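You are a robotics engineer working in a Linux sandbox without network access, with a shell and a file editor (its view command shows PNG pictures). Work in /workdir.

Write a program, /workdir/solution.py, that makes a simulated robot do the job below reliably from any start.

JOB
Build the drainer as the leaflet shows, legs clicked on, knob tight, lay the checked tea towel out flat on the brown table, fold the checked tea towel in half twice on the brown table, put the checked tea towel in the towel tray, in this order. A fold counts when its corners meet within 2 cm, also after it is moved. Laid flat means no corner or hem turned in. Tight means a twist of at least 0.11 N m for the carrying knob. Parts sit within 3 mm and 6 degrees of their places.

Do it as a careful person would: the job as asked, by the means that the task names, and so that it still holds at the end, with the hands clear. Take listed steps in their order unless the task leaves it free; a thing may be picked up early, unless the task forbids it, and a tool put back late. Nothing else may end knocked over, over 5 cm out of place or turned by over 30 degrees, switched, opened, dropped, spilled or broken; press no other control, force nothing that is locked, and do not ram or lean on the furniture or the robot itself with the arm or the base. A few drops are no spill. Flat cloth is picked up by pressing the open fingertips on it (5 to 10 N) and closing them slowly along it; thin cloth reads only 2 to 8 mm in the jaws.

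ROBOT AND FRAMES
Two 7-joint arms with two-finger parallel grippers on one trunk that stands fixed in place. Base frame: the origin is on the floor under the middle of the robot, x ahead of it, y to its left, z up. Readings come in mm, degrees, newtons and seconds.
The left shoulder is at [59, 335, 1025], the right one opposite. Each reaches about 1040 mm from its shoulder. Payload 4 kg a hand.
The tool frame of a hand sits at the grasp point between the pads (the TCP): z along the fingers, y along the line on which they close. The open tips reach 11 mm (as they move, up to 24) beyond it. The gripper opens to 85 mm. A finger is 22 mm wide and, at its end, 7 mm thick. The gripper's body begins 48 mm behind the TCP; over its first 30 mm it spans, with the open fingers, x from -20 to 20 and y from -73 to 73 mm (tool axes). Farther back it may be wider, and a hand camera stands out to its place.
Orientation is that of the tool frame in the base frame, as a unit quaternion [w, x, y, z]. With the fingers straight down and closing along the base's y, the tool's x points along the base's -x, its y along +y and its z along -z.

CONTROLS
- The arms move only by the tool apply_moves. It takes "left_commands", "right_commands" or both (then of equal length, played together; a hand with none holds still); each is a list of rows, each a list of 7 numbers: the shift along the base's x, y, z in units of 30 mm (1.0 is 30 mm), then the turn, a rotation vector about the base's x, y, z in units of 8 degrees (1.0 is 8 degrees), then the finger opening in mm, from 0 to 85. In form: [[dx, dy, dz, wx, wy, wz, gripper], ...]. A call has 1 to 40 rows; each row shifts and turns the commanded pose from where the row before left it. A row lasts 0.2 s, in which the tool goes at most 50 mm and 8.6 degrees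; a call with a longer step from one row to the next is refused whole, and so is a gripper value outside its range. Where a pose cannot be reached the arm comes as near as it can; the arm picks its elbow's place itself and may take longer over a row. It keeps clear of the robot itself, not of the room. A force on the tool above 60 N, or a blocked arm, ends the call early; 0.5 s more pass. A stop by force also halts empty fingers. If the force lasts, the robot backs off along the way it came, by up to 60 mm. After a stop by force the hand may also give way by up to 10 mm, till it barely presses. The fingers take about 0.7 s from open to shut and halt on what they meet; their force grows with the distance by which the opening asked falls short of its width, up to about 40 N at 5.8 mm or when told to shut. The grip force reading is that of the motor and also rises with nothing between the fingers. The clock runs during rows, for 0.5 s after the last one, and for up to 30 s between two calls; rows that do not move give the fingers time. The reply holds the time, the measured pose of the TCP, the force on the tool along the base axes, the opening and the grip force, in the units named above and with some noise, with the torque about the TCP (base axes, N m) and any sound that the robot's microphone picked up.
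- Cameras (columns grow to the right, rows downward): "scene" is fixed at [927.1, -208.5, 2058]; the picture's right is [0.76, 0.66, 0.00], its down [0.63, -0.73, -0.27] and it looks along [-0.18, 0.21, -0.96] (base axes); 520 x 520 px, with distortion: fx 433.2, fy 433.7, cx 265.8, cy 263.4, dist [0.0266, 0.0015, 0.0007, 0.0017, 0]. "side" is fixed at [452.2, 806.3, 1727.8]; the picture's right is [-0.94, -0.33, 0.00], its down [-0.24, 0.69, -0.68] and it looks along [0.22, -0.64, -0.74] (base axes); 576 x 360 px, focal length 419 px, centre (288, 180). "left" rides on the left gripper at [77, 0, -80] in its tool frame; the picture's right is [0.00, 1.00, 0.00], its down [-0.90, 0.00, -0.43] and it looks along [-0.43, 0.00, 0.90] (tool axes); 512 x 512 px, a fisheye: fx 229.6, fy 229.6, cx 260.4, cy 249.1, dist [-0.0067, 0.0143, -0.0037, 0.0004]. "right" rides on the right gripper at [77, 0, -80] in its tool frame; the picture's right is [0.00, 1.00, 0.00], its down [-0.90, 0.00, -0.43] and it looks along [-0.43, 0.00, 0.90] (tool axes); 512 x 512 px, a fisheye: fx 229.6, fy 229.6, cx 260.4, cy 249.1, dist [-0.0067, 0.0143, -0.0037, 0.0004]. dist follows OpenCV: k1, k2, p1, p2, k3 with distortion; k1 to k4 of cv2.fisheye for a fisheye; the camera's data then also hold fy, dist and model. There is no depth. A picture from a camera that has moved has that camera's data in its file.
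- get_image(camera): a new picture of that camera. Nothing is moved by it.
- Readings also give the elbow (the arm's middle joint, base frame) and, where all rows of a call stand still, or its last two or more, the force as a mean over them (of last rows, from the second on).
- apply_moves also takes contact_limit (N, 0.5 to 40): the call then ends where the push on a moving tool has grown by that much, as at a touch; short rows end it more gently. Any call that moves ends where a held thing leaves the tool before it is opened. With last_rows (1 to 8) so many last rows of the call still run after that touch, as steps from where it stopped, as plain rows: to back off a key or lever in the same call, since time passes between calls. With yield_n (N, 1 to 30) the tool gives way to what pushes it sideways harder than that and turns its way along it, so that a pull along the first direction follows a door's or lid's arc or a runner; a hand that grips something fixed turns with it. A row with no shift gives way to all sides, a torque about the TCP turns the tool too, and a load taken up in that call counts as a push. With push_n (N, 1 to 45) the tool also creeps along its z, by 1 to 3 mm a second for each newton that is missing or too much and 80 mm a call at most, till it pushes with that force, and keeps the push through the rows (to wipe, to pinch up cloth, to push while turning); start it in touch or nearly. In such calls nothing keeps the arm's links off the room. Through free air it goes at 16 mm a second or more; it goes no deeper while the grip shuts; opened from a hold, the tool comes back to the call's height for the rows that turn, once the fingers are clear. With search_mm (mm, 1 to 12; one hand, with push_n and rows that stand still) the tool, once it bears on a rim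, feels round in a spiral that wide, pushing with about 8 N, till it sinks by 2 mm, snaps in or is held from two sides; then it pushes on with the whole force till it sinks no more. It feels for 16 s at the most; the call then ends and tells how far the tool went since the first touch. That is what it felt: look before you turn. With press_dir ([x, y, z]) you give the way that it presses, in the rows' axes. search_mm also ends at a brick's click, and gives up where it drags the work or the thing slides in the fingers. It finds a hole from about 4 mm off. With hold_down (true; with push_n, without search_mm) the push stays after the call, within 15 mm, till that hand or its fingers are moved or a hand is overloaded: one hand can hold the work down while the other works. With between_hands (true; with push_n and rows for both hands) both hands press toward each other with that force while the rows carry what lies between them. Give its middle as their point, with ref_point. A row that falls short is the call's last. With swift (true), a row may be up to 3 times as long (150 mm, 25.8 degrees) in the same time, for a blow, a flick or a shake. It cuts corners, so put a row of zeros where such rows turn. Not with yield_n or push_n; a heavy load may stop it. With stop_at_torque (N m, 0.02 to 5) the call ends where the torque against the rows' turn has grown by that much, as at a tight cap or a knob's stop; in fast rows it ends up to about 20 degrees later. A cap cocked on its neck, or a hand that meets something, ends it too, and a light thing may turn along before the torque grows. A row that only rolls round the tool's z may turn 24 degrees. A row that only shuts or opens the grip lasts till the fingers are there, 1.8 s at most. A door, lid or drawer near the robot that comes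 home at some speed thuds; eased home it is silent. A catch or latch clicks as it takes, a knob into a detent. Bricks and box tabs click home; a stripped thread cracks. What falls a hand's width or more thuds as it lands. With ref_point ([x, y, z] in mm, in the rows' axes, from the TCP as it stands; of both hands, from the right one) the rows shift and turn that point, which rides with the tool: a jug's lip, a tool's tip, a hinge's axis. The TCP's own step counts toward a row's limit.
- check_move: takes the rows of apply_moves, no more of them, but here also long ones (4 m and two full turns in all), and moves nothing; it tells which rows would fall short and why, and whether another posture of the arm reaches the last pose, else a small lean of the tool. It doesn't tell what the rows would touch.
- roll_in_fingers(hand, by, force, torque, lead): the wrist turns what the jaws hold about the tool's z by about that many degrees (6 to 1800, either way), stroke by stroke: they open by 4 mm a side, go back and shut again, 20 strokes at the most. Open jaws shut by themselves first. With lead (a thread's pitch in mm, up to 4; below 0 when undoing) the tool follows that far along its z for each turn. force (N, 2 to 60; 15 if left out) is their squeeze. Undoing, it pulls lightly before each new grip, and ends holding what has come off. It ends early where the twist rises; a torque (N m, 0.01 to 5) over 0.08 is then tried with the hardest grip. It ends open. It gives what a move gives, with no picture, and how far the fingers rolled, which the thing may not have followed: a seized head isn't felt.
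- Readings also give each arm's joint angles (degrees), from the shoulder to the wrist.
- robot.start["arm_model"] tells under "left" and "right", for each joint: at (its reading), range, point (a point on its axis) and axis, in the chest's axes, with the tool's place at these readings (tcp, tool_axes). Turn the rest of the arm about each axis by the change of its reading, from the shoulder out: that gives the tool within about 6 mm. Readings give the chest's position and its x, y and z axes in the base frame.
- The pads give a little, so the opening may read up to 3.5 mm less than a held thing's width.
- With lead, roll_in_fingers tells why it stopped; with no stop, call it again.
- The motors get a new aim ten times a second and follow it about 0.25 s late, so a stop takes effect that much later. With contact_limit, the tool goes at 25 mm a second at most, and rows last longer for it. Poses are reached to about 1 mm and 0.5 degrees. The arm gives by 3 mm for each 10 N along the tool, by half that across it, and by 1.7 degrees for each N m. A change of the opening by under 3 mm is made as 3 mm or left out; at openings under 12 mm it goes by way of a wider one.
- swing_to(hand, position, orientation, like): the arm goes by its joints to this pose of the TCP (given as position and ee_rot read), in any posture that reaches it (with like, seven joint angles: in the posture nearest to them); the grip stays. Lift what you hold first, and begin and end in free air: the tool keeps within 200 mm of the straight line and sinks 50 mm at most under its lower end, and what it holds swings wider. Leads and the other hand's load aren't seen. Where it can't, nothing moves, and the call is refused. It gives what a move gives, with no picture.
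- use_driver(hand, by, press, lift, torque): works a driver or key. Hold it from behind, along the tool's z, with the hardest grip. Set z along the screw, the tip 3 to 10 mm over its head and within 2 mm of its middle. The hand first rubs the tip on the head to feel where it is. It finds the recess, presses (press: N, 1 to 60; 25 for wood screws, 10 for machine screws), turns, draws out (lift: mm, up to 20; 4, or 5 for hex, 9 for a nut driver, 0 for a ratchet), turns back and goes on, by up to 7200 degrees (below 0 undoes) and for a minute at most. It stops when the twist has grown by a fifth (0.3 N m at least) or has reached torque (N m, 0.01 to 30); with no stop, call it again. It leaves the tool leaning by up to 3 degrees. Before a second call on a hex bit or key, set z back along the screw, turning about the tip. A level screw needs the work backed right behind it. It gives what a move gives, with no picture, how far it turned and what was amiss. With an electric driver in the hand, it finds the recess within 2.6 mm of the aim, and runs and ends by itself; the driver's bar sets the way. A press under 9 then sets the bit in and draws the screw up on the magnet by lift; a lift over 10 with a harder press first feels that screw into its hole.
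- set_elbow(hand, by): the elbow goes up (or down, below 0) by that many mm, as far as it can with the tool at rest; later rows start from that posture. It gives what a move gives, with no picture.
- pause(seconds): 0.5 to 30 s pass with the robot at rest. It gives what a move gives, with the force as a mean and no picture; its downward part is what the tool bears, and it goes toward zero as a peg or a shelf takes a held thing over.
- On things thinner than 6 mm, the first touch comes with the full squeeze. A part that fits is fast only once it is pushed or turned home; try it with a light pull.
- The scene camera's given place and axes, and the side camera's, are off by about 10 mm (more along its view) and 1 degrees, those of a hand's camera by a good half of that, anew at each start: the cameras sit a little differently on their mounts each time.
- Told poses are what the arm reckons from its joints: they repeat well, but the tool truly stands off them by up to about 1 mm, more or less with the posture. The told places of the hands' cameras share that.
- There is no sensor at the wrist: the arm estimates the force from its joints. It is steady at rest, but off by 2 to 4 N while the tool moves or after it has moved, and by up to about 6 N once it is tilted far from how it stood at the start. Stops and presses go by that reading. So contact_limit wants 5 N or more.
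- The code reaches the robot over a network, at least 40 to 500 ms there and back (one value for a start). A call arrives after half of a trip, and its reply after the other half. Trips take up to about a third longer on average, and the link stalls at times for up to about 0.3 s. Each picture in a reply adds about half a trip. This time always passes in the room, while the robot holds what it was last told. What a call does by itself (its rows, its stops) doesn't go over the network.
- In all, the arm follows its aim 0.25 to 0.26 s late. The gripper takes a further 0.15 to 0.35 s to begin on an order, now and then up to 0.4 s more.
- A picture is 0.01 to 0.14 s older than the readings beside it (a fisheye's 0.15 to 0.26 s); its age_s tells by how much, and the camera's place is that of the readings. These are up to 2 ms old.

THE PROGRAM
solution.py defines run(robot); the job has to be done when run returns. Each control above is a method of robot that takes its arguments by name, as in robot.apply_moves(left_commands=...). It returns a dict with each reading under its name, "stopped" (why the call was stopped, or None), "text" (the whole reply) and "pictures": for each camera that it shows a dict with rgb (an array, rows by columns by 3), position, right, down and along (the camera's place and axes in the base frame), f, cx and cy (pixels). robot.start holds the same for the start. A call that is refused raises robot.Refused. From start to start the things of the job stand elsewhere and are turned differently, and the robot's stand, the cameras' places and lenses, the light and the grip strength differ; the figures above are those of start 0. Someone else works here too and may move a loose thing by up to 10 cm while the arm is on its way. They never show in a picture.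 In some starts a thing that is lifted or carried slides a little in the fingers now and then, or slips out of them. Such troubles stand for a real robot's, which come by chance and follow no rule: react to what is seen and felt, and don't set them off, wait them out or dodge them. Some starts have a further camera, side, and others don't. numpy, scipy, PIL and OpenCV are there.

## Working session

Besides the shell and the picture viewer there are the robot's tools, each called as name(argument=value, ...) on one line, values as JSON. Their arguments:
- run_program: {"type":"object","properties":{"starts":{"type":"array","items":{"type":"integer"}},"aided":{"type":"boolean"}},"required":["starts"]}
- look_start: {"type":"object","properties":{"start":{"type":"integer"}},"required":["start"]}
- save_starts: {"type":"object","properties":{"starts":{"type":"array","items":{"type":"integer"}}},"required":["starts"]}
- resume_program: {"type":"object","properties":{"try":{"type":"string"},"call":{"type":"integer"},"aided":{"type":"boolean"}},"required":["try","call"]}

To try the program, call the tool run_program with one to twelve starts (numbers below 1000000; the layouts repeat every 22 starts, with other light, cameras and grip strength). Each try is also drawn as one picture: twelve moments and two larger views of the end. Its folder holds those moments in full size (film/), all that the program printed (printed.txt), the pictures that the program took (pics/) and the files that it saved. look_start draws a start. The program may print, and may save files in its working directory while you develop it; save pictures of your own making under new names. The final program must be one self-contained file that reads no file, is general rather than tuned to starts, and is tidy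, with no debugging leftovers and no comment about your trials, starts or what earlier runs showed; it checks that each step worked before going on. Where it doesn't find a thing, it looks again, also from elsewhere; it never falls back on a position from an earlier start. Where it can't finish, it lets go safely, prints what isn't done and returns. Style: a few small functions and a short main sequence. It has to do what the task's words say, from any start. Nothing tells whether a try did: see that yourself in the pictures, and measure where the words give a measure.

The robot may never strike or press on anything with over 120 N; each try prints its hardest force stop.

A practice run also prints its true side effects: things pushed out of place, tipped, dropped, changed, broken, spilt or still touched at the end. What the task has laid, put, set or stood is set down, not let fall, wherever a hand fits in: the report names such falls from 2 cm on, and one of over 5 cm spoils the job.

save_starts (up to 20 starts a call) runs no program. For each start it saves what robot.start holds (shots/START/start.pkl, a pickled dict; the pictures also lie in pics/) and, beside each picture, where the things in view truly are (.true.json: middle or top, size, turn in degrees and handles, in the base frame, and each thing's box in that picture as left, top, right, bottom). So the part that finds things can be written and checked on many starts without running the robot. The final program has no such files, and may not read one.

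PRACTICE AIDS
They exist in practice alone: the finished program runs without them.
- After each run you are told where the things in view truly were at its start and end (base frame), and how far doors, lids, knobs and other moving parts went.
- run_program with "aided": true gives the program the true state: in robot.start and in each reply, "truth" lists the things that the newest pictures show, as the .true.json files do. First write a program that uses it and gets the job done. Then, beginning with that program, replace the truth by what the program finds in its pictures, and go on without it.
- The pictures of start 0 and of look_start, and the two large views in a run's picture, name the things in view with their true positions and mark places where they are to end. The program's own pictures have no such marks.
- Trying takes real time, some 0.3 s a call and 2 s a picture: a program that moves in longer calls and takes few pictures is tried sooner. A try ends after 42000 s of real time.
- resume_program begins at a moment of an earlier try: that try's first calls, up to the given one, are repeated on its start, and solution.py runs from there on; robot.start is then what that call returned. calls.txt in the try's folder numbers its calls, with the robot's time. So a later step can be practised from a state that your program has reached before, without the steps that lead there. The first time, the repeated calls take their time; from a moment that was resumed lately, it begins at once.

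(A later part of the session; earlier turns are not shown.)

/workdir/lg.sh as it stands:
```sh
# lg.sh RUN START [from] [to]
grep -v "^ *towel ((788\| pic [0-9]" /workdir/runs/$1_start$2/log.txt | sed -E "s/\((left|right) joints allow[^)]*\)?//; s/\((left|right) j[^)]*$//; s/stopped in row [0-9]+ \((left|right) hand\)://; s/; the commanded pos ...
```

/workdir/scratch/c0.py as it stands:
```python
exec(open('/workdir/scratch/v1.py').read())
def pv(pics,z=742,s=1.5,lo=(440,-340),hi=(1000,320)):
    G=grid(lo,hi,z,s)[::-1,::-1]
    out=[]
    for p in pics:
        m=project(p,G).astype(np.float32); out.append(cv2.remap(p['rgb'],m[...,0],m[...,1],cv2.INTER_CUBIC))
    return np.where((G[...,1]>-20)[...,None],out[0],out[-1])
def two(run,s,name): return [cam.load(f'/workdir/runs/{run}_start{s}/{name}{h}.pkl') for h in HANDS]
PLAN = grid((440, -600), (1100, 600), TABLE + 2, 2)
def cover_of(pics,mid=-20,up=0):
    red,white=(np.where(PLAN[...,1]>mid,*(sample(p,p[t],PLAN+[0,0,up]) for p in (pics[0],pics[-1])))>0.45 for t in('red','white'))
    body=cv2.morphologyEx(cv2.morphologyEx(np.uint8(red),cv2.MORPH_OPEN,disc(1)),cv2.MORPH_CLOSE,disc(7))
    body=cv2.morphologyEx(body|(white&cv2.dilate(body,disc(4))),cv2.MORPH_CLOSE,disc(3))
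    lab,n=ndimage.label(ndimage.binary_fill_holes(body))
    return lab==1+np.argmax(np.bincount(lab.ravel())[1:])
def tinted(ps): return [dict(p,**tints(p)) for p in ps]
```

```bash
cd /workdir && sh lg.sh 024 146 | cut -c1-260
```

```text
#1 220s l [550.6,133.6,1019.4] w 84.7/0 F [-0.4,0.4,-1.2] q[51,28,44,81,-18,68,-7] e174
#1 220s r [550.4,-165.4,1019.8] w 85.1/0 F [0.3,0.6,0.9] q[50,27,46,84,-19,67,-2] e-184
TRUE survey ((533,238,741),(534,-276,741),(531,-274,749),(530,237,743)) top 751 open 0.5 gaps (514,512,8,3,513,511)
> turn_strip   <198000>
 #7 227s l [620,163,791.2] w 0.0/28 F [0.2,-0.6,-3.1] q[24,48,14,84,-19,42,73] e206
 #7 227s r [618,-184.7,791.6] w 0.0/27 F [-0.1,0.6,0.3] q[35,48,35,93,-46,39,-2] e-152
 #8 228s l [620,162.8,768.4] w 0.0/28 F [0.1,-1.2,0.9] q[24,50,15,85,-21,39,75] e201 {contact_limit:8}
 #8 228s r [618.1,-184.3,769.8] w 0.0/26 F [-0.1,-0.5,0.6] q[34,50,33,93,-48,37,0] e-151 {contact_limit:8}
 #9 237s l [583.8,-39.5,767.2] w 0.0/28 F [0.6,2.3,10.8] q[52,51,26,94,-58,19,-1] e68 {push_n:10,press_dir:(0,0,-1)}
 #9 237s r [923,-51.6,765.8] w 0.0/27 F [0.1,-3.4,9.3] q[21,77,14,37,-28,24,63] e-188 {push_n:10,press_dir:(0,0,-1)}
 #10 238s l [580.7,-41.1,828.9] w 0.0/28 F [-0.6,-1.8,-1.5] q[58,47,35,93,-51,28,-10] e69
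 #10 238s r [919.8,-50.8,823.3] w 0.0/27 F [1.5,-0.1,-0.7] q[21,72,15,37,-26,30,60] e-188
> fold_across
 > take_end   4
  > jut_out   4
   #11 242s l [516,400,1019.6] w 85.1/0 F [1.4,-0.4,-1] q[27,19,52,95,-21,64,30] e268
   #12 245s r [550.6,-65.4,1021.3] w 84.7/0 F [1.4,1,1.3] q[55,32,43,75,-19,70,-14] e-145
   TRUE survey ((519,-136,741),(1029,-139,741),(1026,-141,750),(519,-140,743)) top 750 open 0.5 gaps (510,507,9,4,510,507)
   = near_hem ([519,-50,0.7],86.01)
   #16 248s r [581.1,-49,780] w 85.1/0 F [0.2,1.3,1.8] q[44,56,32,73,-31,58,-7] e-87
   #17 250s r [580.7,-48.8,758] w 84.7/0 F [-0.2,0.9,1.1] q[44,58,32,74,-32,56,-6] e-82 {contact_limit:8}
   #18 253s r [535.6,-49.2,752.3] w 86.1/3 F [3.3,-0.2,9.1] q[47,54,31,84,-33,49,-5] e-79 {push_n:10,press_dir:(0,0,-1)}
   #19 255s r [532.3,-49.7,816.6] w 84.7/0 F [0.1,-0.5,0.7] q[49,48,33,82,-29,57,-8] e-93
   #20 256s r [550.2,-65.6,1019.4] w 84.7/0 F [-0.4,1,0.1] q[54,32,41,74,-19,71,-14] e-148
   TRUE survey ((475,-136,734),(987,-136,741),(984,-139,750),(473,-140,741)) top 750 open 0.5 gaps (512,509,9,8,514,511)
   = near_hem ([475,-52,-1.9],92.05)
  < jut_out ([475,-52,-1.9],92.05)
  #24 259s l [515.9,400.6,1019] w 85.1/0 F [0.2,2.4,-1] q[27,19,52,95,-21,64,29] e267
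  #25 267s l [520.4,149.2,1011.3] w 85.1/0 F [0.2,-1.1,1.9] q[-12,22,-3,122,95,-55,5] e371 {hand:left}
  #26 269s r [515.6,-400.9,1020] w 84.7/0 F [1.2,0.4,0.8] q[24,18,47,95,-18,62,26] e-279
  #27 276s r [520.1,-149.1,1011.9] w 84.7/0 F [1.1,0,-0.8] q[-13,21,-4,122,95,-55,5] e-371 {hand:right}
  #28 279s l [475.2,32.5,735.7] w 70.5/0 F [0.3,-0.8,-0.3] q[2,89,-10,128,45,-98,112] e317
  #28 279s r [474.6,-135.6,735.3] w 69.9/0 F [1.3,-1.1,0.7] q[-19,89,-7,128,65,-88,115] e-475
  #29 283s l [472.9,32.9,748.3] w 2.5/35 F [-3.2,-0.6,1.8] q[2,87,-11,130,45,-98,112] e318
  #29 283s r [473.5,-135.8,749.2] w 2.9/35 F [-5.1,-1.5,0.9] q[-19,87,-7,130,65,-88,115] e-475
  #30 286s l [501.4,32.5,1032.4] w 2.5/35 F [1.2,-0.8,1.2] q[-28,25,-51,122,81,-23,8] e422
  #30 286s r [500.9,-136.5,1031.2] w 2.5/35 F [1.2,1.1,-0.5] q[-36,21,-35,123,99,-43,0] e-425
  TRUE carry_end ((501,-137,1031),(841,-142,741),(838,-144,750),(502,-141,1030)) top 1034 open 0.34 gaps (446,438,9,4,445,437)
 < take_end ([489.7,-52,0],66.05)
 #33 290s l [440,32.4,1151.3] w 2.5/35 F [2.3,-1.8,1.6] q[-40,-1,-50,118,103,-46,-31] e324
 #33 290s r [440.3,-136.6,1151.1] w 2.5/35 F [0,1,0.4] q[-41,-2,-29,119,109,-65,-23] e-321
 TRUE carry_end ((440,-137,1151),(443,-133,644),(450,-133,645),(442,-140,1150)) top 1153 open 0.04 gaps (507,506,7,3,506,505)
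 #36 298s l [656.1,33.2,893.1] w 2.5/34 F [0.4,-1.2,1.4] q[-18,56,-43,95,114,-18,-13] e448
 #36 298s r [656,-137.2,891.8] w 2.5/34 F [0.8,2.5,0.2] q[-24,52,-30,96,114,-35,-10] e-470
 TRUE carry_end ((656,-137,891),(546,-140,744),(545,-143,741),(657,-141,890)) top 893 open 0.26 gaps (183,186,4,4,183,186)
 = near_hem ([543,-51,2],87.05)
 #43 302s l [656,32.7,893.5] w 2.5/34 F [1.1,-3.3,2.6] q[0,47,-11,96,91,-39,-3] e338 {hand:left,by:300}  (left hand out of reach, approached as far as the arm can: row 1)
 #44 304s r [656.5,-136.8,892.3] w 2.5/34 F [1.4,1.6,0] q[-16,49,-18,96,106,-43,-6] e-427 {hand:right,by:300}  (right hand out of reach, approached as far as the arm can: row 1)
 #45 305s l [641.5,37.8,857.5] w 2.5/35 F [0.8,-0.6,3.4] q[-1,50,-12,100,84,-38,5] e344
 #45 305s r [648.5,-132.3,858] w 2.5/35 F [-0.5,1.9,-0.6] q[-16,53,-18,96,106,-42,-3] e-431
 TRUE carry_end ((647,-133,857),(546,-140,744),(545,-143,741),(649,-136,856)) top 858 open 0.26 gaps (151,154,4,3,152,155)
 #48 306s l [641.9,37.4,858.4] w 2.5/35 F [0.9,-0.6,3.4] q[-1,50,-12,100,84,-38,5] e344 {hand:left,by:300}  (left hand out of reach, approached as far as the arm can: row 1)
 #49 307s r [647.4,-131.7,857.9] w 2.5/34 F [-0.2,1.4,-0.8] q[-12,51,-11,96,102,-47,-1] e-407 {hand:right,by:300}  (right hand out of reach, approached as far as the arm can: row 1)
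 #50 309s l [592.4,35.6,810.7] w 2.5/35 F [0.7,0.4,2.2] q[0,53,-12,108,74,-40,16] e340
 #50 309s r [599.5,-134.6,810.9] w 2.5/35 F [1.1,1.6,0.3] q[-14,54,-12,103,98,-45,5] e-419
 TRUE carry_end ((599,-135,811),(546,-140,744),(545,-143,741),(600,-138,810)) top 811 open 0.26 gaps (85,88,4,3,85,88)
 > lay_end  [543,-51,2] 66.05 15
  #53 311s l [552.4,33.6,771] w 2.5/35 F [0.3,0.1,4.9] q[0,57,-11,113,66,-43,26] e334
  #53 311s r [557.9,-135.1,771.6] w 2.9/35 F [3.1,2.5,5.2] q[-15,58,-13,109,93,-44,15] e-433
  TRUE carry_end ((557,-135,771),(535,-137,745),(535,-141,741),(559,-139,770)) top 772 open 0.26 gaps (34,37,5,4,34,37)
  #56 313s l [551.2,33.7,769.7] w 26.4/0 F [-0.7,-1.5,4.3] q[0,57,-11,113,67,-43,25] e335
  #56 313s r [557.8,-135.1,772.6] w 25.6/0 F [0.4,2.5,0.2] q[-16,58,-13,109,93,-44,16] e-434
  #57 315s l [550.8,34.8,839.2] w 26.4/0 F [0,-2.5,-0.2] q[-1,48,-14,114,74,-38,13] e346
  #57 315s r [556.1,-135.1,838.4] w 25.6/0 F [0.9,0.9,-0.6] q[-15,48,-12,110,99,-45,3] e-417
  #58 317s l [519.9,147.9,1011.1] w 84.7/0 F [0.6,-1.3,1.3] q[-17,22,-9,122,96,-53,4] e383
  #59 317s l [520.1,147.6,1010.8] w 84.7/0 F [0.5,-1.3,1.5] q[-17,22,-9,122,96,-53,4] e383 {hand:left,by:300}  (left hand out of reach, approached as far as the arm can: row 1)
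  #60 324s l [515.9,400.1,1019.7] w 84.7/0 F [0.1,-1.1,-0.6] q[1,15,15,94,-7,60,15] e332 {hand:left}
  #61 325s l [515.8,399.9,1019.7] w 84.7/0 F [0,-1.2,-0.6] q[1,15,15,94,-7,60,15] e332
  #62 327s r [520.6,-149.7,1011.9] w 85.1/0 F [0,0.3,0] q[-31,24,-27,121,99,-45,2] e-424
  #63 328s r [520.4,-148.7,1012] w 85.1/0 F [0.1,0.2,0.4] q[-20,22,-13,121,97,-51,4] e-392 {hand:right,by:300}  (right hand out of reach, approached as far as the arm can: row 1)
  #64 335s r [515.9,-399.9,1020] w 85.1/0 F [0.9,1.7,0.3] q[2,15,16,94,-7,60,15] e-331 {hand:right}
  #65 336s r [516,-400,1019.9] w 85.1/0 F [0.9,1.4,0.7] q[2,15,16,94,-7,61,16] e-331
 < lay_end True
< fold_across True
#66 339s r [551,-65.6,1018.9] w 85.1/0 F [0.6,-0.3,0.6] q[37,29,10,73,0,69,-28] e-210
TRUE survey ((531,-137,745),(531,-139,743),(532,-143,741),(534,-139,748)) top 757 open 0.26 gaps (2,7,4,4,5,8)
= is_rectangle True
> put_in_tray
 #70 343s r [640.9,-474.9,998.5] w 85.1/0 F [0.5,0.1,0.7] q[-13,43,1,51,-1,86,59] e-403
 > take_end   6
  > jut_out   6
   #73 345s l [515.6,399.7,1019.7] w 84.7/0 F [0.9,0.4,-1] q[1,15,15,95,-7,60,15] e331
   #74 348s r [551.1,-66.1,1019.6] w 85.1/0 F [0.5,-0.8,1.8] q[37,28,10,74,0,68,-28] e-210
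   TRUE survey ((531,-137,745),(531,-139,743),(532,-143,741),(534,-139,748)) top 757 open 0.26 gaps (2,7,4,4,5,8)
   = near_hem ([529,-51,3.2],89.14)
   #78 352s r [591.5,-47.3,781.9] w 85.1/0 F [0.8,-0.5,1.6] q[31,54,6,70,-6,55,-20] e-157
   #79 354s r [590.8,-46.8,759.8] w 85.1/0 F [0.7,-1.3,1.6] q[31,56,6,71,-6,53,-20] e-153 {contact_limit:8}
   #80 357s r [535.5,-49.3,753.6] w 86.5/3 F [3.3,-0.4,10.1] q[34,51,7,84,-7,44,-24] e-148 {push_n:10,press_dir:(0,0,-1)}
   #81 358s r [531.2,-50.6,805.6] w 85.1/0 F [0.1,-0.4,0.7] q[34,46,7,83,-7,50,-24] e-160   the held thing left the tool
   #82 360s r [551.2,-66.1,1019.6] w 85.1/0 F [0.8,-0.5,0] q[37,28,10,74,0,68,-28] e-211
   TRUE survey ((472,-135,742),(472,-137,737),(475,-141,731),(475,-138,747)) top 757 open 0.26 gaps (5,12,7,6,10,16)
   = near_hem ([478,-50,-3.7],92.20)
  < jut_out ([478,-50,-3.7],92.20)
  #86 362s l [516.1,400,1019.9] w 84.7/0 F [1.3,-0.5,0] q[1,15,15,94,-7,60,15] e332
  #87 369s l [520.1,148.3,1011.1] w 84.7/0 F [1.1,-0.5,1.5] q[-13,21,-4,122,95,-55,5] e373 {hand:left}
  #88 371s r [515.3,-400.5,1020.2] w 85.1/0 F [-0.6,0.3,1.3] q[1,15,15,94,-7,60,16] e-333
  #89 379s r [520.7,-148.8,1011.8] w 85.1/0 F [1,1.4,-0.2] q[-13,21,-4,122,95,-55,5] e-371 {hand:right}
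  #90 382s l [474.8,34.4,736.2] w 69.9/0 F [2,-1.2,0.9] q[2,89,-10,128,45,-99,112] e318
  #90 382s r [474,-134.5,736] w 70.5/0 F [1.1,0.2,0.6] q[-19,88,-7,128,65,-88,115] e-472
  #91 385s l [473.2,35.2,750.2] w 4.0/35 F [-2.6,-0.1,2.8] q[2,87,-10,130,46,-98,112] e321
  #91 385s r [473.6,-134.9,750.3] w 4.4/35 F [-1.9,-0.3,2.2] q[-19,87,-7,130,65,-88,115] e-473
  #92 388s l [501,35.4,1032.2] w 4.0/35 F [0.5,0.7,0.9] q[-33,29,-58,122,80,-19,10] e448
  #92 388s r [500.5,-134.5,1031.7] w 4.0/35 F [-0.5,1,0.5] q[-36,21,-35,123,99,-43,0] e-424
  TRUE carry_end ((500,-135,1033),(499,-137,1033),(499,-141,1031),(503,-138,1031)) top 1033 open 0.06 gaps (2,6,4,4,4,5)
 < take_end ([489.7,-50,0],66.20)
 #95 393s l [780.9,-334.7,1043.7] w 4.0/34 F [-1.1,-1,1.1] q[30,68,-26,42,49,-7,55] e137
 #95 393s r [781.5,-504.1,1043.6] w 4.0/35 F [0.2,-0.2,-0.6] q[-45,67,-24,44,119,-77,5] e-611
 TRUE carry_end ((780,-505,1044),(779,-507,1043),(781,-510,1042),(783,-508,1044)) top 1050 open 0.05 gaps (2,5,3,4,4,3)
 #98 398s l [610.4,-334.3,807.8] w 4.0/35 F [0.4,-0.6,2.3] q[26,74,-39,62,34,1,46] e157
 #98 398s r [610.7,-504.4,807.9] w 4.0/34 F [0.1,1.9,-1.2] q[-45,67,-7,64,134,-79,-12] e-611
 TRUE carry_end ((610,-505,809),(609,-507,810),(609,-511,808),(613,-508,807)) top 810 open 0.22 gaps (2,6,4,4,5,5)
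 > lay_end  [567.1,-420.2,0.1] 66.20 22
  #101 399s l [578.8,-335.7,778] w 4.0/34 F [1.1,-0.6,3.8] q[27,74,-37,66,32,-2,44] e147
  #101 399s r [579.4,-505,779.1] w 4.8/35 F [2.5,1.3,6.1] q[-46,68,-5,69,135,-77,-10] e-616
  TRUE carry_end ((579,-505,780),(578,-508,781),(578,-511,779),(582,-508,777)) top 781 open 0.24 gaps (3,6,3,5,5,5)
  #104 402s l [578.8,-336.8,781.7] w 25.6/0 F [1.3,-1.1,6.8] q[27,74,-37,66,32,-2,44] e148
  #104 402s r [580.4,-504.4,783.2] w 26.0/0 F [0.6,2,4.2] q[-46,67,-5,69,135,-77,-10] e-615
  #105 403s l [578.5,-335,845.8] w 26.0/0 F [1.5,-1.3,2.7] q[26,68,-39,68,31,2,43] e161
  #105 403s r [578.3,-504.7,846.1] w 26.4/0 F [0.1,0.6,-0.5] q[-45,60,-4,70,135,-81,-14] e-598
  #106 408s l [515.2,400.1,1020.4] w 85.1/0 F [-0.5,-0.1,-0.8] q[-27,17,-23,93,6,61,2] e391
  #107 411s r [521.3,-148.3,1011.9] w 85.1/0 F [0.2,1.8,-0.8] q[-28,24,-23,121,98,-47,3] e-416
  #108 413s r [521.3,-148.6,1011.7] w 85.1/0 F [0.3,2,-0.4] q[-15,22,-6,121,95,-54,4] e-376 {hand:right,by:300}  (right hand out of reach, approached as far as the arm can: row 1)
  #109 422s r [515.6,-400.2,1019.7] w 85.1/0 F [-0.6,-0.6,0.1] q[3,15,17,94,-7,61,16] e-330 {hand:right}
  #110 423s r [515.7,-400.2,1019.7] w 85.1/0 F [-0.5,-0.6,0.3] q[3,15,17,94,-7,61,16] e-329
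 < lay_end True
 #111 424s r [550.5,-419.8,1019.7] w 85.1/0 F [-0.6,0.5,1] q[0,20,17,87,-9,63,19] e-335
 TRUE survey ((549,-506,749),(544,-509,748),(545,-513,745),(555,-508,751)) top 762 open 0.26 gaps (5,9,5,6,11,12)
< put_in_tray True
```

View /workdir/runs/024_start146/film.png

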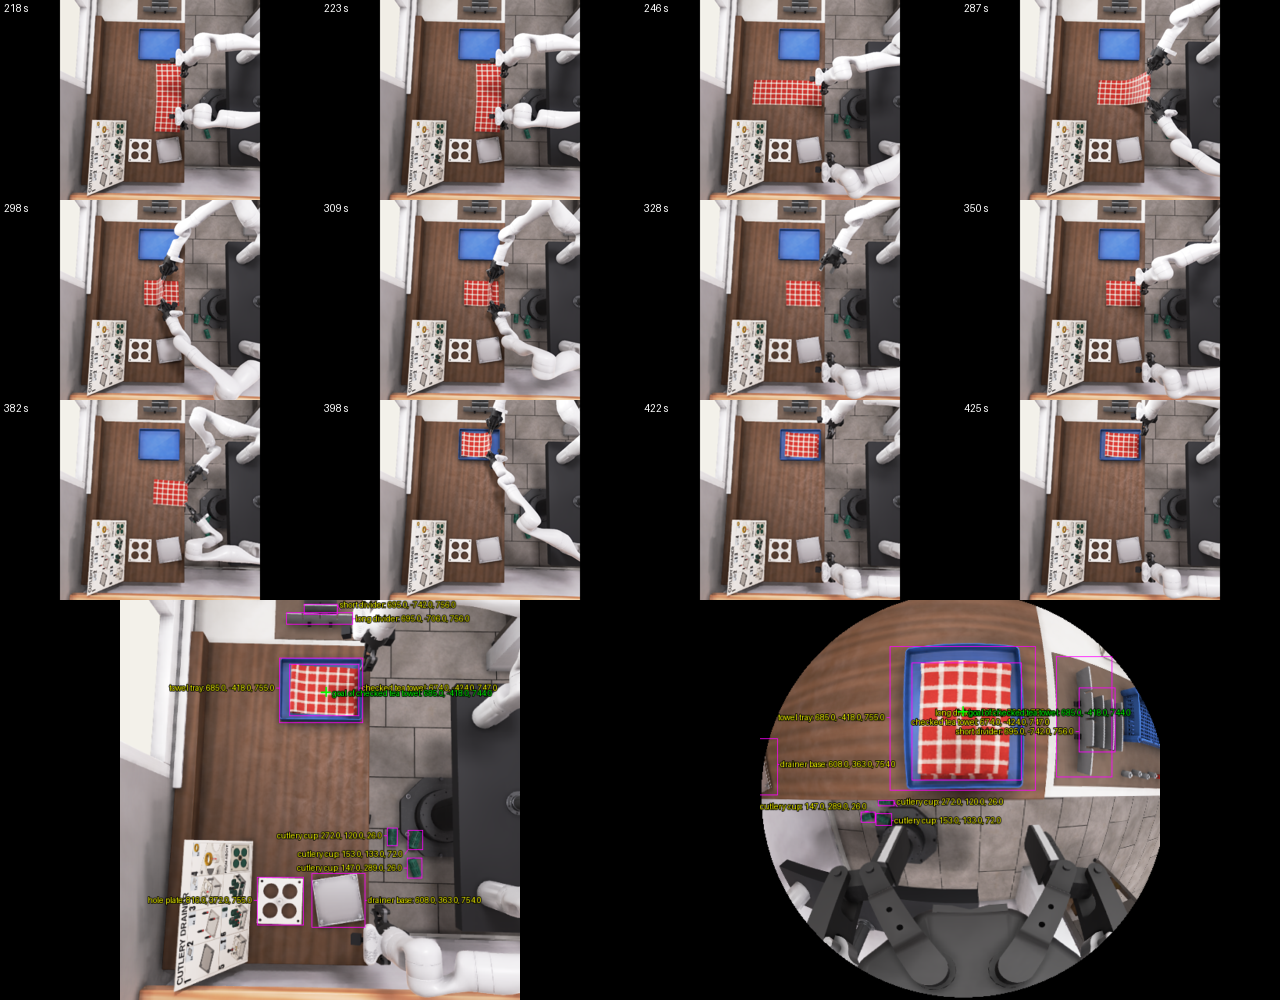

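```bash
cd /workdir && grep -h SURVEY runs/024_start146/log.txt | cut -c1-200; ls runs | tail -16; for d in runs/022_start*; do s=${d##*start}; if grep -q lay_flat $d/log.txt; then echo "== $s"; sh cl.sh 022 $s | cut -c1-230 | head -14; fi; done
```

```text
SURVEY 1 pic 2 head 0.00 ((714,236),(530,236),(530,-272),(716,-272)) sides (508,184,508,186) area 0.506 blunt 0.31 ymax 238.00
   SURVEY 2 pic 4 head 89.50 ((518,36),(520,-136),(996,-140),(992,40)) sides (474,172,476,180) area 0.467 blunt 0.32 ymax 44.00
   SURVEY 3 pic 6 head -90.00 ((984,-136),(984,44),(478,40),(472,-144)) sides (512,180,506,184) area 0.494 blunt 0.30 ymax 44.00
SURVEY 4 pic 22 head -89.46 ((784,-138),(778,48),(524,38),(534,-140)) sides (250,186,254,178) area 0.250 blunt 0.32 ymax 48.00
   SURVEY 5 pic 25 head -89.05 ((784,-138),(780,48),(524,38),(534,-140)) sides (250,186,256,178) area 0.250 blunt 0.32 ymax 50.00
   SURVEY 6 pic 27 head 88.48 ((484,42),(472,-142),(722,-152),(730,34)) sides (246,184,250,186) area 0.245 blunt 0.32 ymax 44.00
 SURVEY 7 pic 37 head 88.57 ((550,-328),(548,-508),(796,-520),(806,-332)) sides (256,180,248,188) area 0.255 blunt 0.34 ymax -322.00
021_start148
021_start151
022_start101
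022_start132
022_start133
022_start134
022_start135
022_start136
022_start137
022_start146
022_start147
022_start148
022_start149
022_start151
023_start146
024_start146
== 135

S1 (275,112,284,87) a0.179 b0.35 top797 g(157,51,199,181,337,149) |open l(791,103) r(780,-25) str419 
S2 (506,326,492,322) a0.888 b0.41 top763 g(511,582,320,338,611,489) |hem-1/1 l(799,215) r(800,-222) T(5.4,4),(6.8,3)>(2.4,36),(2.4,36) str421 
S3 (512,364,512,366) a1.018 b0.33 top754 g(513,630,367,368,631,513) |fold l(703,236) r(702,-249) 
S4 (510,184,516,184) a0.509 b0.29 top755 g(515,515,13,6,514,514) |lift r(688,-7) T(6.1,5)>(4.1,36) r(618,-7) 
S5 (358,177,303,273) a0.357 b0.39 top885 g(333,332,12,13,322,321) hang(18,25,9,12,21,27) 
S6 (250,180,254,180) a0.257 b0.37 top780 g(13,15,3,57,65,67) 
S7 (256,184,246,176) a0.260 b0.36 top780 g(13,15,3,57,65,67) |hem-92/1 l(748,-119) r(555,-129) r(562,-123) str409 
S8 (282,336,458,380) a0.699 b0.34 top765 g(438,516,279,355,271,165) |hem-115/1 l(813,-110) r(521,2) !!#205 421reach !!#208 425reach !!#209 426reach r(526,2) !!#216 434reach !!#217 435reach r(531,4) !!#223 441reach pinch-FAIL !!#22
S9 (412,2,410,105) a0.132 b0.38 top770 g(409,508,280,345,269,171) |hem-118/1 !!#234 452reach !!#234 452reach !!#235 453reach !!#235 453reach l(809,-109) r(531,4) !!#239 461reach !!#241 463reach !!#242 464reach !!#243 465reach r(53
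S10 (409,2,372,73) a0.114 b0.36 top769 g(414,511,280,347,269,171) |hem-112/1 !!#268 491reach !!#268 491reach !!#269 492reach !!#269 492reach l(807,-107) r(545,-5) !!#273 498reach !!#275 500reach !!#276 501reach !!#277 502reach r(5
S11 (385,8,405,35) a0.111 b0.34 top767 g(419,515,280,351,269,171) |hem-112/1 !!#302 528reach !!#302 528reach !!#303 531reach !!#303 531reach l(816,-101) r(552,-12) !!#310 544reach !!#311 545reach r(555,-14) !!#317 551reach !!#318 
S12 (404,7,422,101) a0.122 b0.22 top770 g(414,512,281,345,267,174) |hem-120/1 !!#336 571reach !!#336 571reach l(818,-86) r(575,-26) !!#344 594reach !!#345 595reach l(816,-84) !!TimeoutError: cap
== 136

S1 (271,110,281,89) a0.174 b0.34 top797 g(157,51,199,181,337,149) |open l(788,104) T(6.0,4)>(4.0,42) l(791,94) r(779,-24) str390 
S2 (508,304,439,290) a0.786 b0.32 top763 g(513,565,297,349,576,433) |hem1/1 l(767,220) r(785,-216) T(1.6,43),(5.2,4)>(1.6,42),(2.4,43) str421 
S3 (506,364,504,360) a1.000 b0.32 top750 g(510,621,368,366,634,509) |fold l(709,216) r(702,-261) 
S4 (504,182,512,182) a0.500 b0.29 top751 g(514,510,5,3,516,512) |lift r(685,-21) T(4.8,7)>(4.8,6) r(615,-19) 
S5 (306,179,295,263) a0.311 b0.36 top885 g(329,326,5,7,324,321) hang(18,17,10,63,63,66) 
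S6 (236,182,250,178) a0.243 b0.36 top766 g(23,20,3,73,95,93) 
S7 (238,174,252,180) a0.244 b0.32 top766 g(23,20,3,73,95,93) |hem-88/1 l(740,-132) r(560,-153) str415 
S8 (303,261,458,401) a0.617 b0.43 top764 g(462,465,200,293,285,186) |hem-128/1 l(701,-41) r(533,-59) !!#211 445reach !!#211 445reach !!#212 446reach !!#212 446reach l(702,-43) r(531,-58) !!#219 457reach !!#219 457reach !!#220 467r
S9 (301,262,456,405) a0.615 b0.41 top764 g(462,465,200,293,285,186) |hem-128/1 !!#233 490reach !!#233 490reach !!#234 496reach !!#234 496reach l(739,-82) r(528,-40) !!#241 507reach !!#241 507reach !!#242 512reach !!#242 512reach l
S10 (342,2,383,152) a0.165 b0.41 top764 g(462,465,200,293,285,186) |hem-128/1 !!#263 541reach !!#263 541reach !!#264 542reach !!#264 542reach l(782,-126) r(532,-14) !!#270 552reach !!#270 552reach !!#271 554reach !!#271 554reach !
S11 (341,2,386,154) a0.167 b0.45 top764 g(462,465,200,293,285,186) |hem-128/1 !!#293 585reach !!#293 585reach !!#294 586reach !!#294 586reach l(786,-132) r(542,-18) !!#300 595reach !!#300 595reach !!#301 596reach !!#301 596reach l
== 137

S1 (271,113,282,85) a0.168 b0.36 top797 g(157,51,199,181,337,149) |open l(790,102) r(779,-23) str418 
S2 (482,312,502,304) a0.852 b0.35 top756 g(484,577,340,320,603,494) |hem1/1 l(788,208) r(800,-206) str405 
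S3 (508,368,508,350) a1.008 b0.36 top750 g(514,631,369,372,633,512) |hem-0/-1 l(526,223) r(528,-216) T(5.6,5),(2.4,44)>(2.0,20),(2.4,43) str424 T(2.0,19),(2.4,43)>(1.6,43),(2.4,43) 
S4 (512,368,486,364) a1.002 b0.32 top754 g(517,629,371,375,627,495) |hem0/1 l(842,214) r(835,-226) T(6.4,6),(2.4,44)>(1.6,43),(2.4,43) str424 
S5 (490,366,512,372) a1.004 b0.31 top749 g(511,631,373,369,634,514) |hem-0/-1 l(526,219) r(521,-220) T(5.2,5),(1.6,40)>(2.0,43),(1.6,40) str423 
S6 (512,370,482,356) a0.999 b0.34 top752 g(514,624,372,371,625,490) |hem-90/1 l(732,-226) r(520,-230) l(731,-218) str211 
S7 (382,254,381,304) a0.634 b0.37 top768 g(317,538,284,288,365,411) |hem-90/1 l(808,-117) r(532,-107) T(1.6,42),(6.0,6)>(1.6,42),(2.0,44) str271 
S8 (377,343,323,372) a0.670 b0.32 top770 g(258,511,344,261,351,386) |hem-82/1 l(805,-124) r(548,-185) l(801,-119) str281 
S9 (299,255,416,344) a0.589 b0.44 top769 g(422,423,169,339,381,247) |hem-97/1 l(817,-106) r(520,-16) l(811,-101) draw_-FAIL 
S10 (206,150,244,229) a0.226 b0.45 top803 g(147,122,241,159,206,107) |hem-51/1 l(801,-22) r(747,-159) !!TimeoutError: cap
== 146

S1 (269,114,284,86) a0.175 b0.36 top797 g(157,51,199,181,337,149) |open l(788,102) r(778,-23) str408 
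S2 (508,313,462,306) a0.847 b0.32 top768 g(515,595,332,305,566,461) |hem2/1 l(786,222) r(795,-210) str420 
S3 (506,362,510,362) a1.009 b0.33 top751 g(512,628,369,366,629,509) |fold l(699,225) r(704,-255) 
S4 (508,182,510,180) a0.504 b0.32 top751 g(514,512,8,3,513,511) |lift r(685,-15) r(615,-15) 
S5 (324,177,300,269) a0.350 b0.39 top885 g(334,331,9,16,318,315) hang(18,25,9,47,44,47) 
S6 (250,174,246,176) a0.245 b0.37 top768 g(18,22,4,52,68,71) 
S7 (252,176,250,170) a0.248 b0.38 top768 g(18,22,4,52,68,71) |hem-93/1 l(744,-125) r(556,-130) str419 
S8 (271,274,453,418) a0.646 b0.38 top769 g(442,467,290,345,280,123) |hem-122/1 !!#190 330reach !!#190 330reach l(727,-54) r(528,-44) !!#198 349reach !!#198 349reach !!#199 353reach !!#199 353reach l(780,-108) r(527,-4) !!#206 369r
S9 (351,0,334,38) a0.079 b0.32 top769 g(437,467,291,344,278,124) |hem-108/1 !!#220 384reach !!#221 386reach l(786,-111) !!#223 387reach !!#225 388reach !!#227 390reach !!#228 391reach !!#229 392reach l(784,-110) !!#231 394reach !!
S10 (287,2,257,80) a0.079 b0.24 top775 g(418,470,294,340,272,131) |hem-103/1 !!#276 446reach l(765,-60) r(590,-24) str181 
S11 (341,321,219,326) a0.535 b0.45 top776 g(213,326,306,92,304,389) |hem-18/-1 l(586,83) r(528,-61) T(1.5,34),(2.9,6)>(1.5,34),(2.1,35) draw_-FAIL 
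S12 (284,174,316,56) a0.212 b0.41 top794 g(164,160,260,160,152,316) |hem-97/1 l(760,-149) r(734,-175) r(734,-168) r(736,-159) pinch-FAIL !!TimeoutError: cap
== 147
!!#3 13s lreach !!#3 13s rreach !!#9 38s lreach !!#9 38s rreach 
S1 (269,111,280,85) a0.171 b0.37 top797 g(157,51,199,181,337,149) |open l(788,100) r(776,-25) str414 
S2 (498,264,478,330) a0.844 b0.37 top764 g(500,565,302,264,494,405) |hem-0/1 l(784,243) r(798,-186) str419 
S3 (508,366,510,364) a1.013 b0.33 top748 g(514,637,371,371,632,516) |fold l(699,239) r(704,-242) 
S4 (506,182,512,184) a0.505 b0.30 top752 g(516,517,7,3,514,515) |lift r(685,4) r(614,4) 
S5 (378,182,342,260) a0.357 b0.30 top892 g(321,321,6,3,319,319) hang(10,18,14,12,21,25) 
S6 (247,172,248,164) a0.242 b0.33 top777 g(3,4,2,3,5,5) 
S7 (250,178,252,158) a0.242 b0.33 top777 g(3,4,2,3,5,5) |hem-94/1 !!#163 300reach !!#164 301reach l(682,-7) !!#170 308reach !!#171 310reach !!#172 311reach l(687,-8) !!#178 320reach !!#179 321reach !!#180 322reach l(693,-14) !!#18
S8 (256,104,252,156) a0.186 b0.36 top777 g(3,4,2,3,5,5) |hem-93/1 !!#193 338reach !!#194 340reach l(699,-14) !!#200 348reach !!#201 349reach !!#202 350reach l(704,-16) !!#208 358reach !!#209 359reach !!#210 361reach l(708,-20) !!#
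S9 (255,104,252,160) a0.175 b0.36 top777 g(3,4,2,3,5,5) |hem-93/1 !!#223 377reach !!#224 378reach l(712,-20) !!#230 385reach !!#231 386reach !!#232 388reach l(716,-21) !!#238 396reach !!#239 397reach !!#240 398reach l(719,-24) !!#
S10 (254,104,252,142) a0.170 b0.36 top777 g(3,4,2,3,5,5) |hem-93/1 !!#253 415reach !!#254 416reach l(725,-27) !!#260 424reach !!#261 425reach !!#262 426reach l(727,-28) !!#268 435reach !!#269 436reach !!#270 437reach l(728,-30) !!
S11 (250,106,252,126) a0.169 b0.33 top777 g(3,4,2,3,5,5) |hem-93/1 !!#283 454reach !!#284 455reach l(731,-30) !!#290 463reach !!#291 464reach !!#292 465reach l(733,-31) !!#298 473reach !!#299 474reach !!#300 476reach l(734,-33) !!
S12 (250,104,252,126) a0.169 b0.36 top777 g(3,4,2,3,5,5) |hem-93/1 !!#313 491reach !!#314 492reach l(737,-32) !!#320 500reach !!#321 502reach !!#322 503reach l(739,-32) !!#328 512reach !!#329 513reach !!#330 515reach l(740,-34) !!
S13 (250,106,252,126) a0.169 b0.33 top777 g(3,4,2,3,5,5) |hem-93/1 !!#343 532reach !!#344 533reach l(742,-34) !!#350 540reach !!#351 542reach !!#352 543reach l(743,-35) !!#358 552reach !!#359 553reach !!#360 554reach l(743,-36) !!
== 148

S1 (269,112,279,87) a0.174 b0.37 top797 g(157,51,199,181,337,149) |open l(790,99) r(782,-26) str265 
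S2 (309,305,316,256) a0.483 b0.36 top784 g(252,414,316,285,392,290) |hem-1/1 l(772,88) r(733,-157) str321 
S3 (373,366,366,330) a0.695 b0.38 top762 g(352,487,362,367,520,343) |hem-90/1 l(810,-118) r(549,-110) draw_-FAIL 
S4 (268,159,278,43) a0.197 b0.43 top788 g(152,152,254,113,57,197) |hem-41/1 l(874,12) T(8.5,13)>(6.8,26) l(867,9) l(860,6) T(6.5,9)>(5.2,43) r(741,-148) str221 
S5 (392,68,411,276) a0.377 b0.50 top781 g(247,361,309,126,332,486) |hem-96/1 !!#181 328reach !!#181 328reach !!#182 329reach !!#182 329reach l(623,89) r(559,-84) !!#189 338reach !!#189 338reach !!#190 339reach !!#190 339reach l(62
S6 (388,83,396,282) a0.378 b0.49 top781 g(247,361,309,126,332,486) |hem-96/1 !!#211 366reach !!#211 366reach l(619,92) r(562,-85) !!#219 376reach !!#219 376reach l(620,93) r(562,-85) !!#227 385reach !!#227 385reach l(620,92) r(562
S7 (338,296,382,141) a0.376 b0.50 top781 g(247,361,309,126,332,486) |hem-90/1 !!#241 403reach !!#241 403reach l(632,83) r(574,-91) !!#249 412reach !!#249 412reach l(632,82) r(574,-92) !!#257 422reach !!#257 422reach !!#258 422reac
S8 (388,55,423,282) a0.378 b0.49 top781 g(247,361,309,126,332,486) |hem-97/1 !!#271 438reach !!#271 438reach l(619,92) r(557,-78) !!#279 449reach !!#279 449reach !!#280 450reach !!#280 450reach l(638,77) r(557,-78) !!#287 460reach
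S9 (340,298,380,141) a0.378 b0.50 top781 g(247,361,309,126,332,486) |hem-90/1 !!#301 482reach !!#301 482reach l(624,88) r(575,-87) !!#308 492reach !!#308 492reach !!#309 493reach !!#309 493reach !!#310 493reach !!#310 493reach l(6
S10 (388,48,431,284) a0.375 b0.49 top781 g(247,361,309,126,332,486) |hem-97/1 !!#331 522reach !!#331 522reach !!#332 523reach !!#332 523reach l(622,90) r(555,-76) !!#339 533reach !!#339 533reach l(635,80) r(556,-75) !!#346 541reac
S11 (390,85,395,280) a0.378 b0.50 top781 g(247,361,309,126,332,486) |hem-95/1 !!#361 562reach !!#361 562reach !!#362 565reach !!#362 565reach l(624,88) r(563,-81) !!#368 572reach !!#368 572reach !!#369 573reach !!#369 573reach !!#
S12 (390,88,392,280) a0.377 b0.50 top781 g(247,361,309,126,332,486) |hem-95/1 !!#391 599reach !!#391 599reach !!TimeoutError: cap
== 149

S1 (271,112,280,87) a0.174 b0.36 top797 g(157,51,199,181,337,149) |open l(787,103) r(776,-24) str419 
S2 (507,311,454,318) a0.844 b0.36 top768 g(513,575,305,302,576,467) |hem3/1 l(767,223) r(800,-206) T(2.3,15),(2.0,33)>(2.0,47),(2.0,32) str420 
S3 (512,368,508,358) a1.006 b0.30 top748 g(515,631,364,372,631,512) |fold l(701,217) r(703,-264) 
S4 (508,184,508,182) a0.503 b0.31 top750 g(515,514,9,3,514,513) |lift r(684,-19) r(613,-18) 
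S5 (330,178,308,267) a0.334 b0.33 top883 g(338,335,9,13,326,323) hang(13,22,11,14,15,16) 
S6 (256,182,252,172) a0.248 b0.34 top761 g(7,13,7,15,16,21) 
S7 (256,184,252,174) a0.249 b0.33 top761 g(7,13,7,15,16,21) |press 
S8 (248,186,252,156) a0.244 b0.38 top762 g(6,14,9,16,16,22) |grip hang(57,81,25,16,52,74) 
S9 (242,179,229,154) a0.223 b0.31 top776 g(60,87,27,17,49,76) !!DONE 
S10 (230,186,235,154) a0.200 b0.30 top776 g(60,87,27,17,49,76) |fetch r(690,-420) 
S11 (321,136,292,103) a0.249 b0.44 top807 g(121,126,99,100,221,203) |hem-16/1 l(852,62) r(765,-192) str284 
S12 (308,193,452,338) a0.578 b0.40 top773 g(411,378,57,232,329,275) |hem-22/-1 l(717,177) r(565,-172) l(719,170) str371 
S13 (399,314,410,353) a0.810 b0.44 top769 g(384,513,195,321,427,419) |hem4/1 l(777,189) r(818,-151) l(773,181) str339 !!TimeoutError: cap
== 151

S1 (271,113,282,85) a0.174 b0.35 top797 g(157,51,199,181,337,148) |open l(788,102) r(778,-22) str407 
S2 (484,331,436,324) a0.825 b0.33 top774 g(475,562,335,329,573,448) |hem1/1 l(789,232) r(797,-183) T(2.5,36),(4.8,4)>(2.5,37),(1.5,37) str403 
S3 (488,356,506,354) a0.986 b0.35 top758 g(480,596,359,355,624,511) |hem0/-1 l(528,233) r(526,-212) l(533,226) l(538,220) str426 
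S4 (508,292,502,363) a0.914 b0.37 top758 g(503,625,370,329,592,497) |hem5/1 l(797,250) r(828,-178) str419 
S5 (506,364,506,362) a1.002 b0.32 top757 g(511,630,368,369,627,508) |fold l(697,237) r(706,-240) 
S6 (508,182,506,182) a0.499 b0.32 top759 g(513,515,6,7,509,511) |lift r(684,5) T(5.5,4)>(4.0,36) r(614,4) 
S7 (317,178,347,206) a0.316 b0.40 top889 g(319,319,6,14,307,308) hang(43,56,29,17,51,61) 
S8 (237,204,232,178) a0.254 b0.31 top773 g(61,63,6,10,64,65) 
S9 (243,200,234,170) a0.252 b0.31 top773 g(61,63,6,10,64,65) |hem-93/1 l(748,-94) T(2.8,6)>(2.5,37) r(577,-105) T(2.5,36),(2.8,4)>(2.5,36),(2.5,36) str424 
S10 (278,184,451,420) a0.531 b0.49 top770 g(458,183,353,229,402,75) |hem-126/1 !!#264 532reach !!#264 532reach l(743,-51) r(540,-25) !!#272 549reach !!#272 549reach !!#273 555reach !!#273 555reach l(768,-81) r(540,-11) !!#280 564r
S11 (338,6,399,170) a0.180 b0.28 top770 g(458,183,353,229,402,75) |hem-126/1 !!#294 584reach !!#294 584reach !!#295 585reach !!#295 585reach l(791,-102) r(545,-3) !!#301 593reach !!#301 593reach !!#302 595reach !!#302 595reach !!#
```

```bash
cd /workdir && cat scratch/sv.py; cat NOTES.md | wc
```

```text
exec(open('/workdir/scratch/c0.py').read())
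import sys
def surveys(run,s):
    fs=sorted(x for x in glob.glob(f'/workdir/runs/{run}_start{s}/pics/*.png') if '/000_' not in x)
    L=open(f'/workdir/runs/{run}_start{s}/log.txt').read()
    cams=dict((int(a),b) for a,b in re.findall(r'pic (\d+) (left|right|scene)',L))
    out={}
    for n,p in re.findall(r'SURVEY (\d+) pic (\d+)',L):
        p=int(p); idx=[p-1,p] if cams[p]=='right' and cams.get(p-1)=='left' and cams.get(p-2)!='zz' else [p]
        ps=[cam.load(fs[i-1]) for i in idx]
        if len(ps)==2 and np.linalg.norm(ps[0]['position']-ps[1]['position'])>330: ps=ps[1:]
        out[int(n)]=ps
    return out
def sheet(items,cols=4,s=1.6,lo=(450,-330),hi=(960,310),name='m'):
    ims=[]
    for tag,ps in items:
        im=pv(ps,s=s,lo=lo,hi=hi).copy(); cv2.putText(im,tag,(4,14),0,.5,(255,255,0),1); ims.append(im)
    while len(ims)%cols: ims.append(ims[0]*0)
    cv2.imwrite(f'/workdir/v/{name}.png',np.vstack([np.hstack(ims[i:i+cols]) for i in range(0,len(ims),cols)])[...,::-1])
if __name__=='__main__':
    items=[]
    for a in sys.argv[2:]:
        s,*ns=a.split(':'); S=surveys(sys.argv[1],s)
        items+=[(f'{s}:{n}',S[n]) for n in (map(int,ns[0].split(',')) if ns else S)]
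    sheet(items)
     23     623    3605
```

```bash
cd /workdir && which gcc cc g++ clang tcc rustc go; python3 -c "import numba" ; python3 -c "import mujoco"; python3 -V; python3 -m pip list 2>/dev/null | head -30; python3 scratch/sv.py 022 148:1,2,3,4 137:2,3,4,5 149:11,12,13 151:4
```

```text
Python 3.13.15which: no gcc in (/usr/local/sbin:/usr/local/bin:/usr/sbin:/usr/bin:/sbin:/bin)
which: no cc in (/usr/local/sbin:/usr/local/bin:/usr/sbin:/usr/bin:/sbin:/bin)
which: no g++ in (/usr/local/sbin:/usr/local/bin:/usr/sbin:/usr/bin:/sbin:/bin)
which: no clang in (/usr/local/sbin:/usr/local/bin:/usr/sbin:/usr/bin:/sbin:/bin)
which: no tcc in (/usr/local/sbin:/usr/local/bin:/usr/sbin:/usr/bin:/sbin:/bin)
which: no rustc in (/usr/local/sbin:/usr/local/bin:/usr/sbin:/usr/bin:/sbin:/bin)
which: no go in (/usr/local/sbin:/usr/local/bin:/usr/sbin:/usr/bin:/sbin:/bin)
Traceback (most recent call last):
  File "<string>", line 1, in <module>
    import numba
ModuleNotFoundError: No module named 'numba'
```

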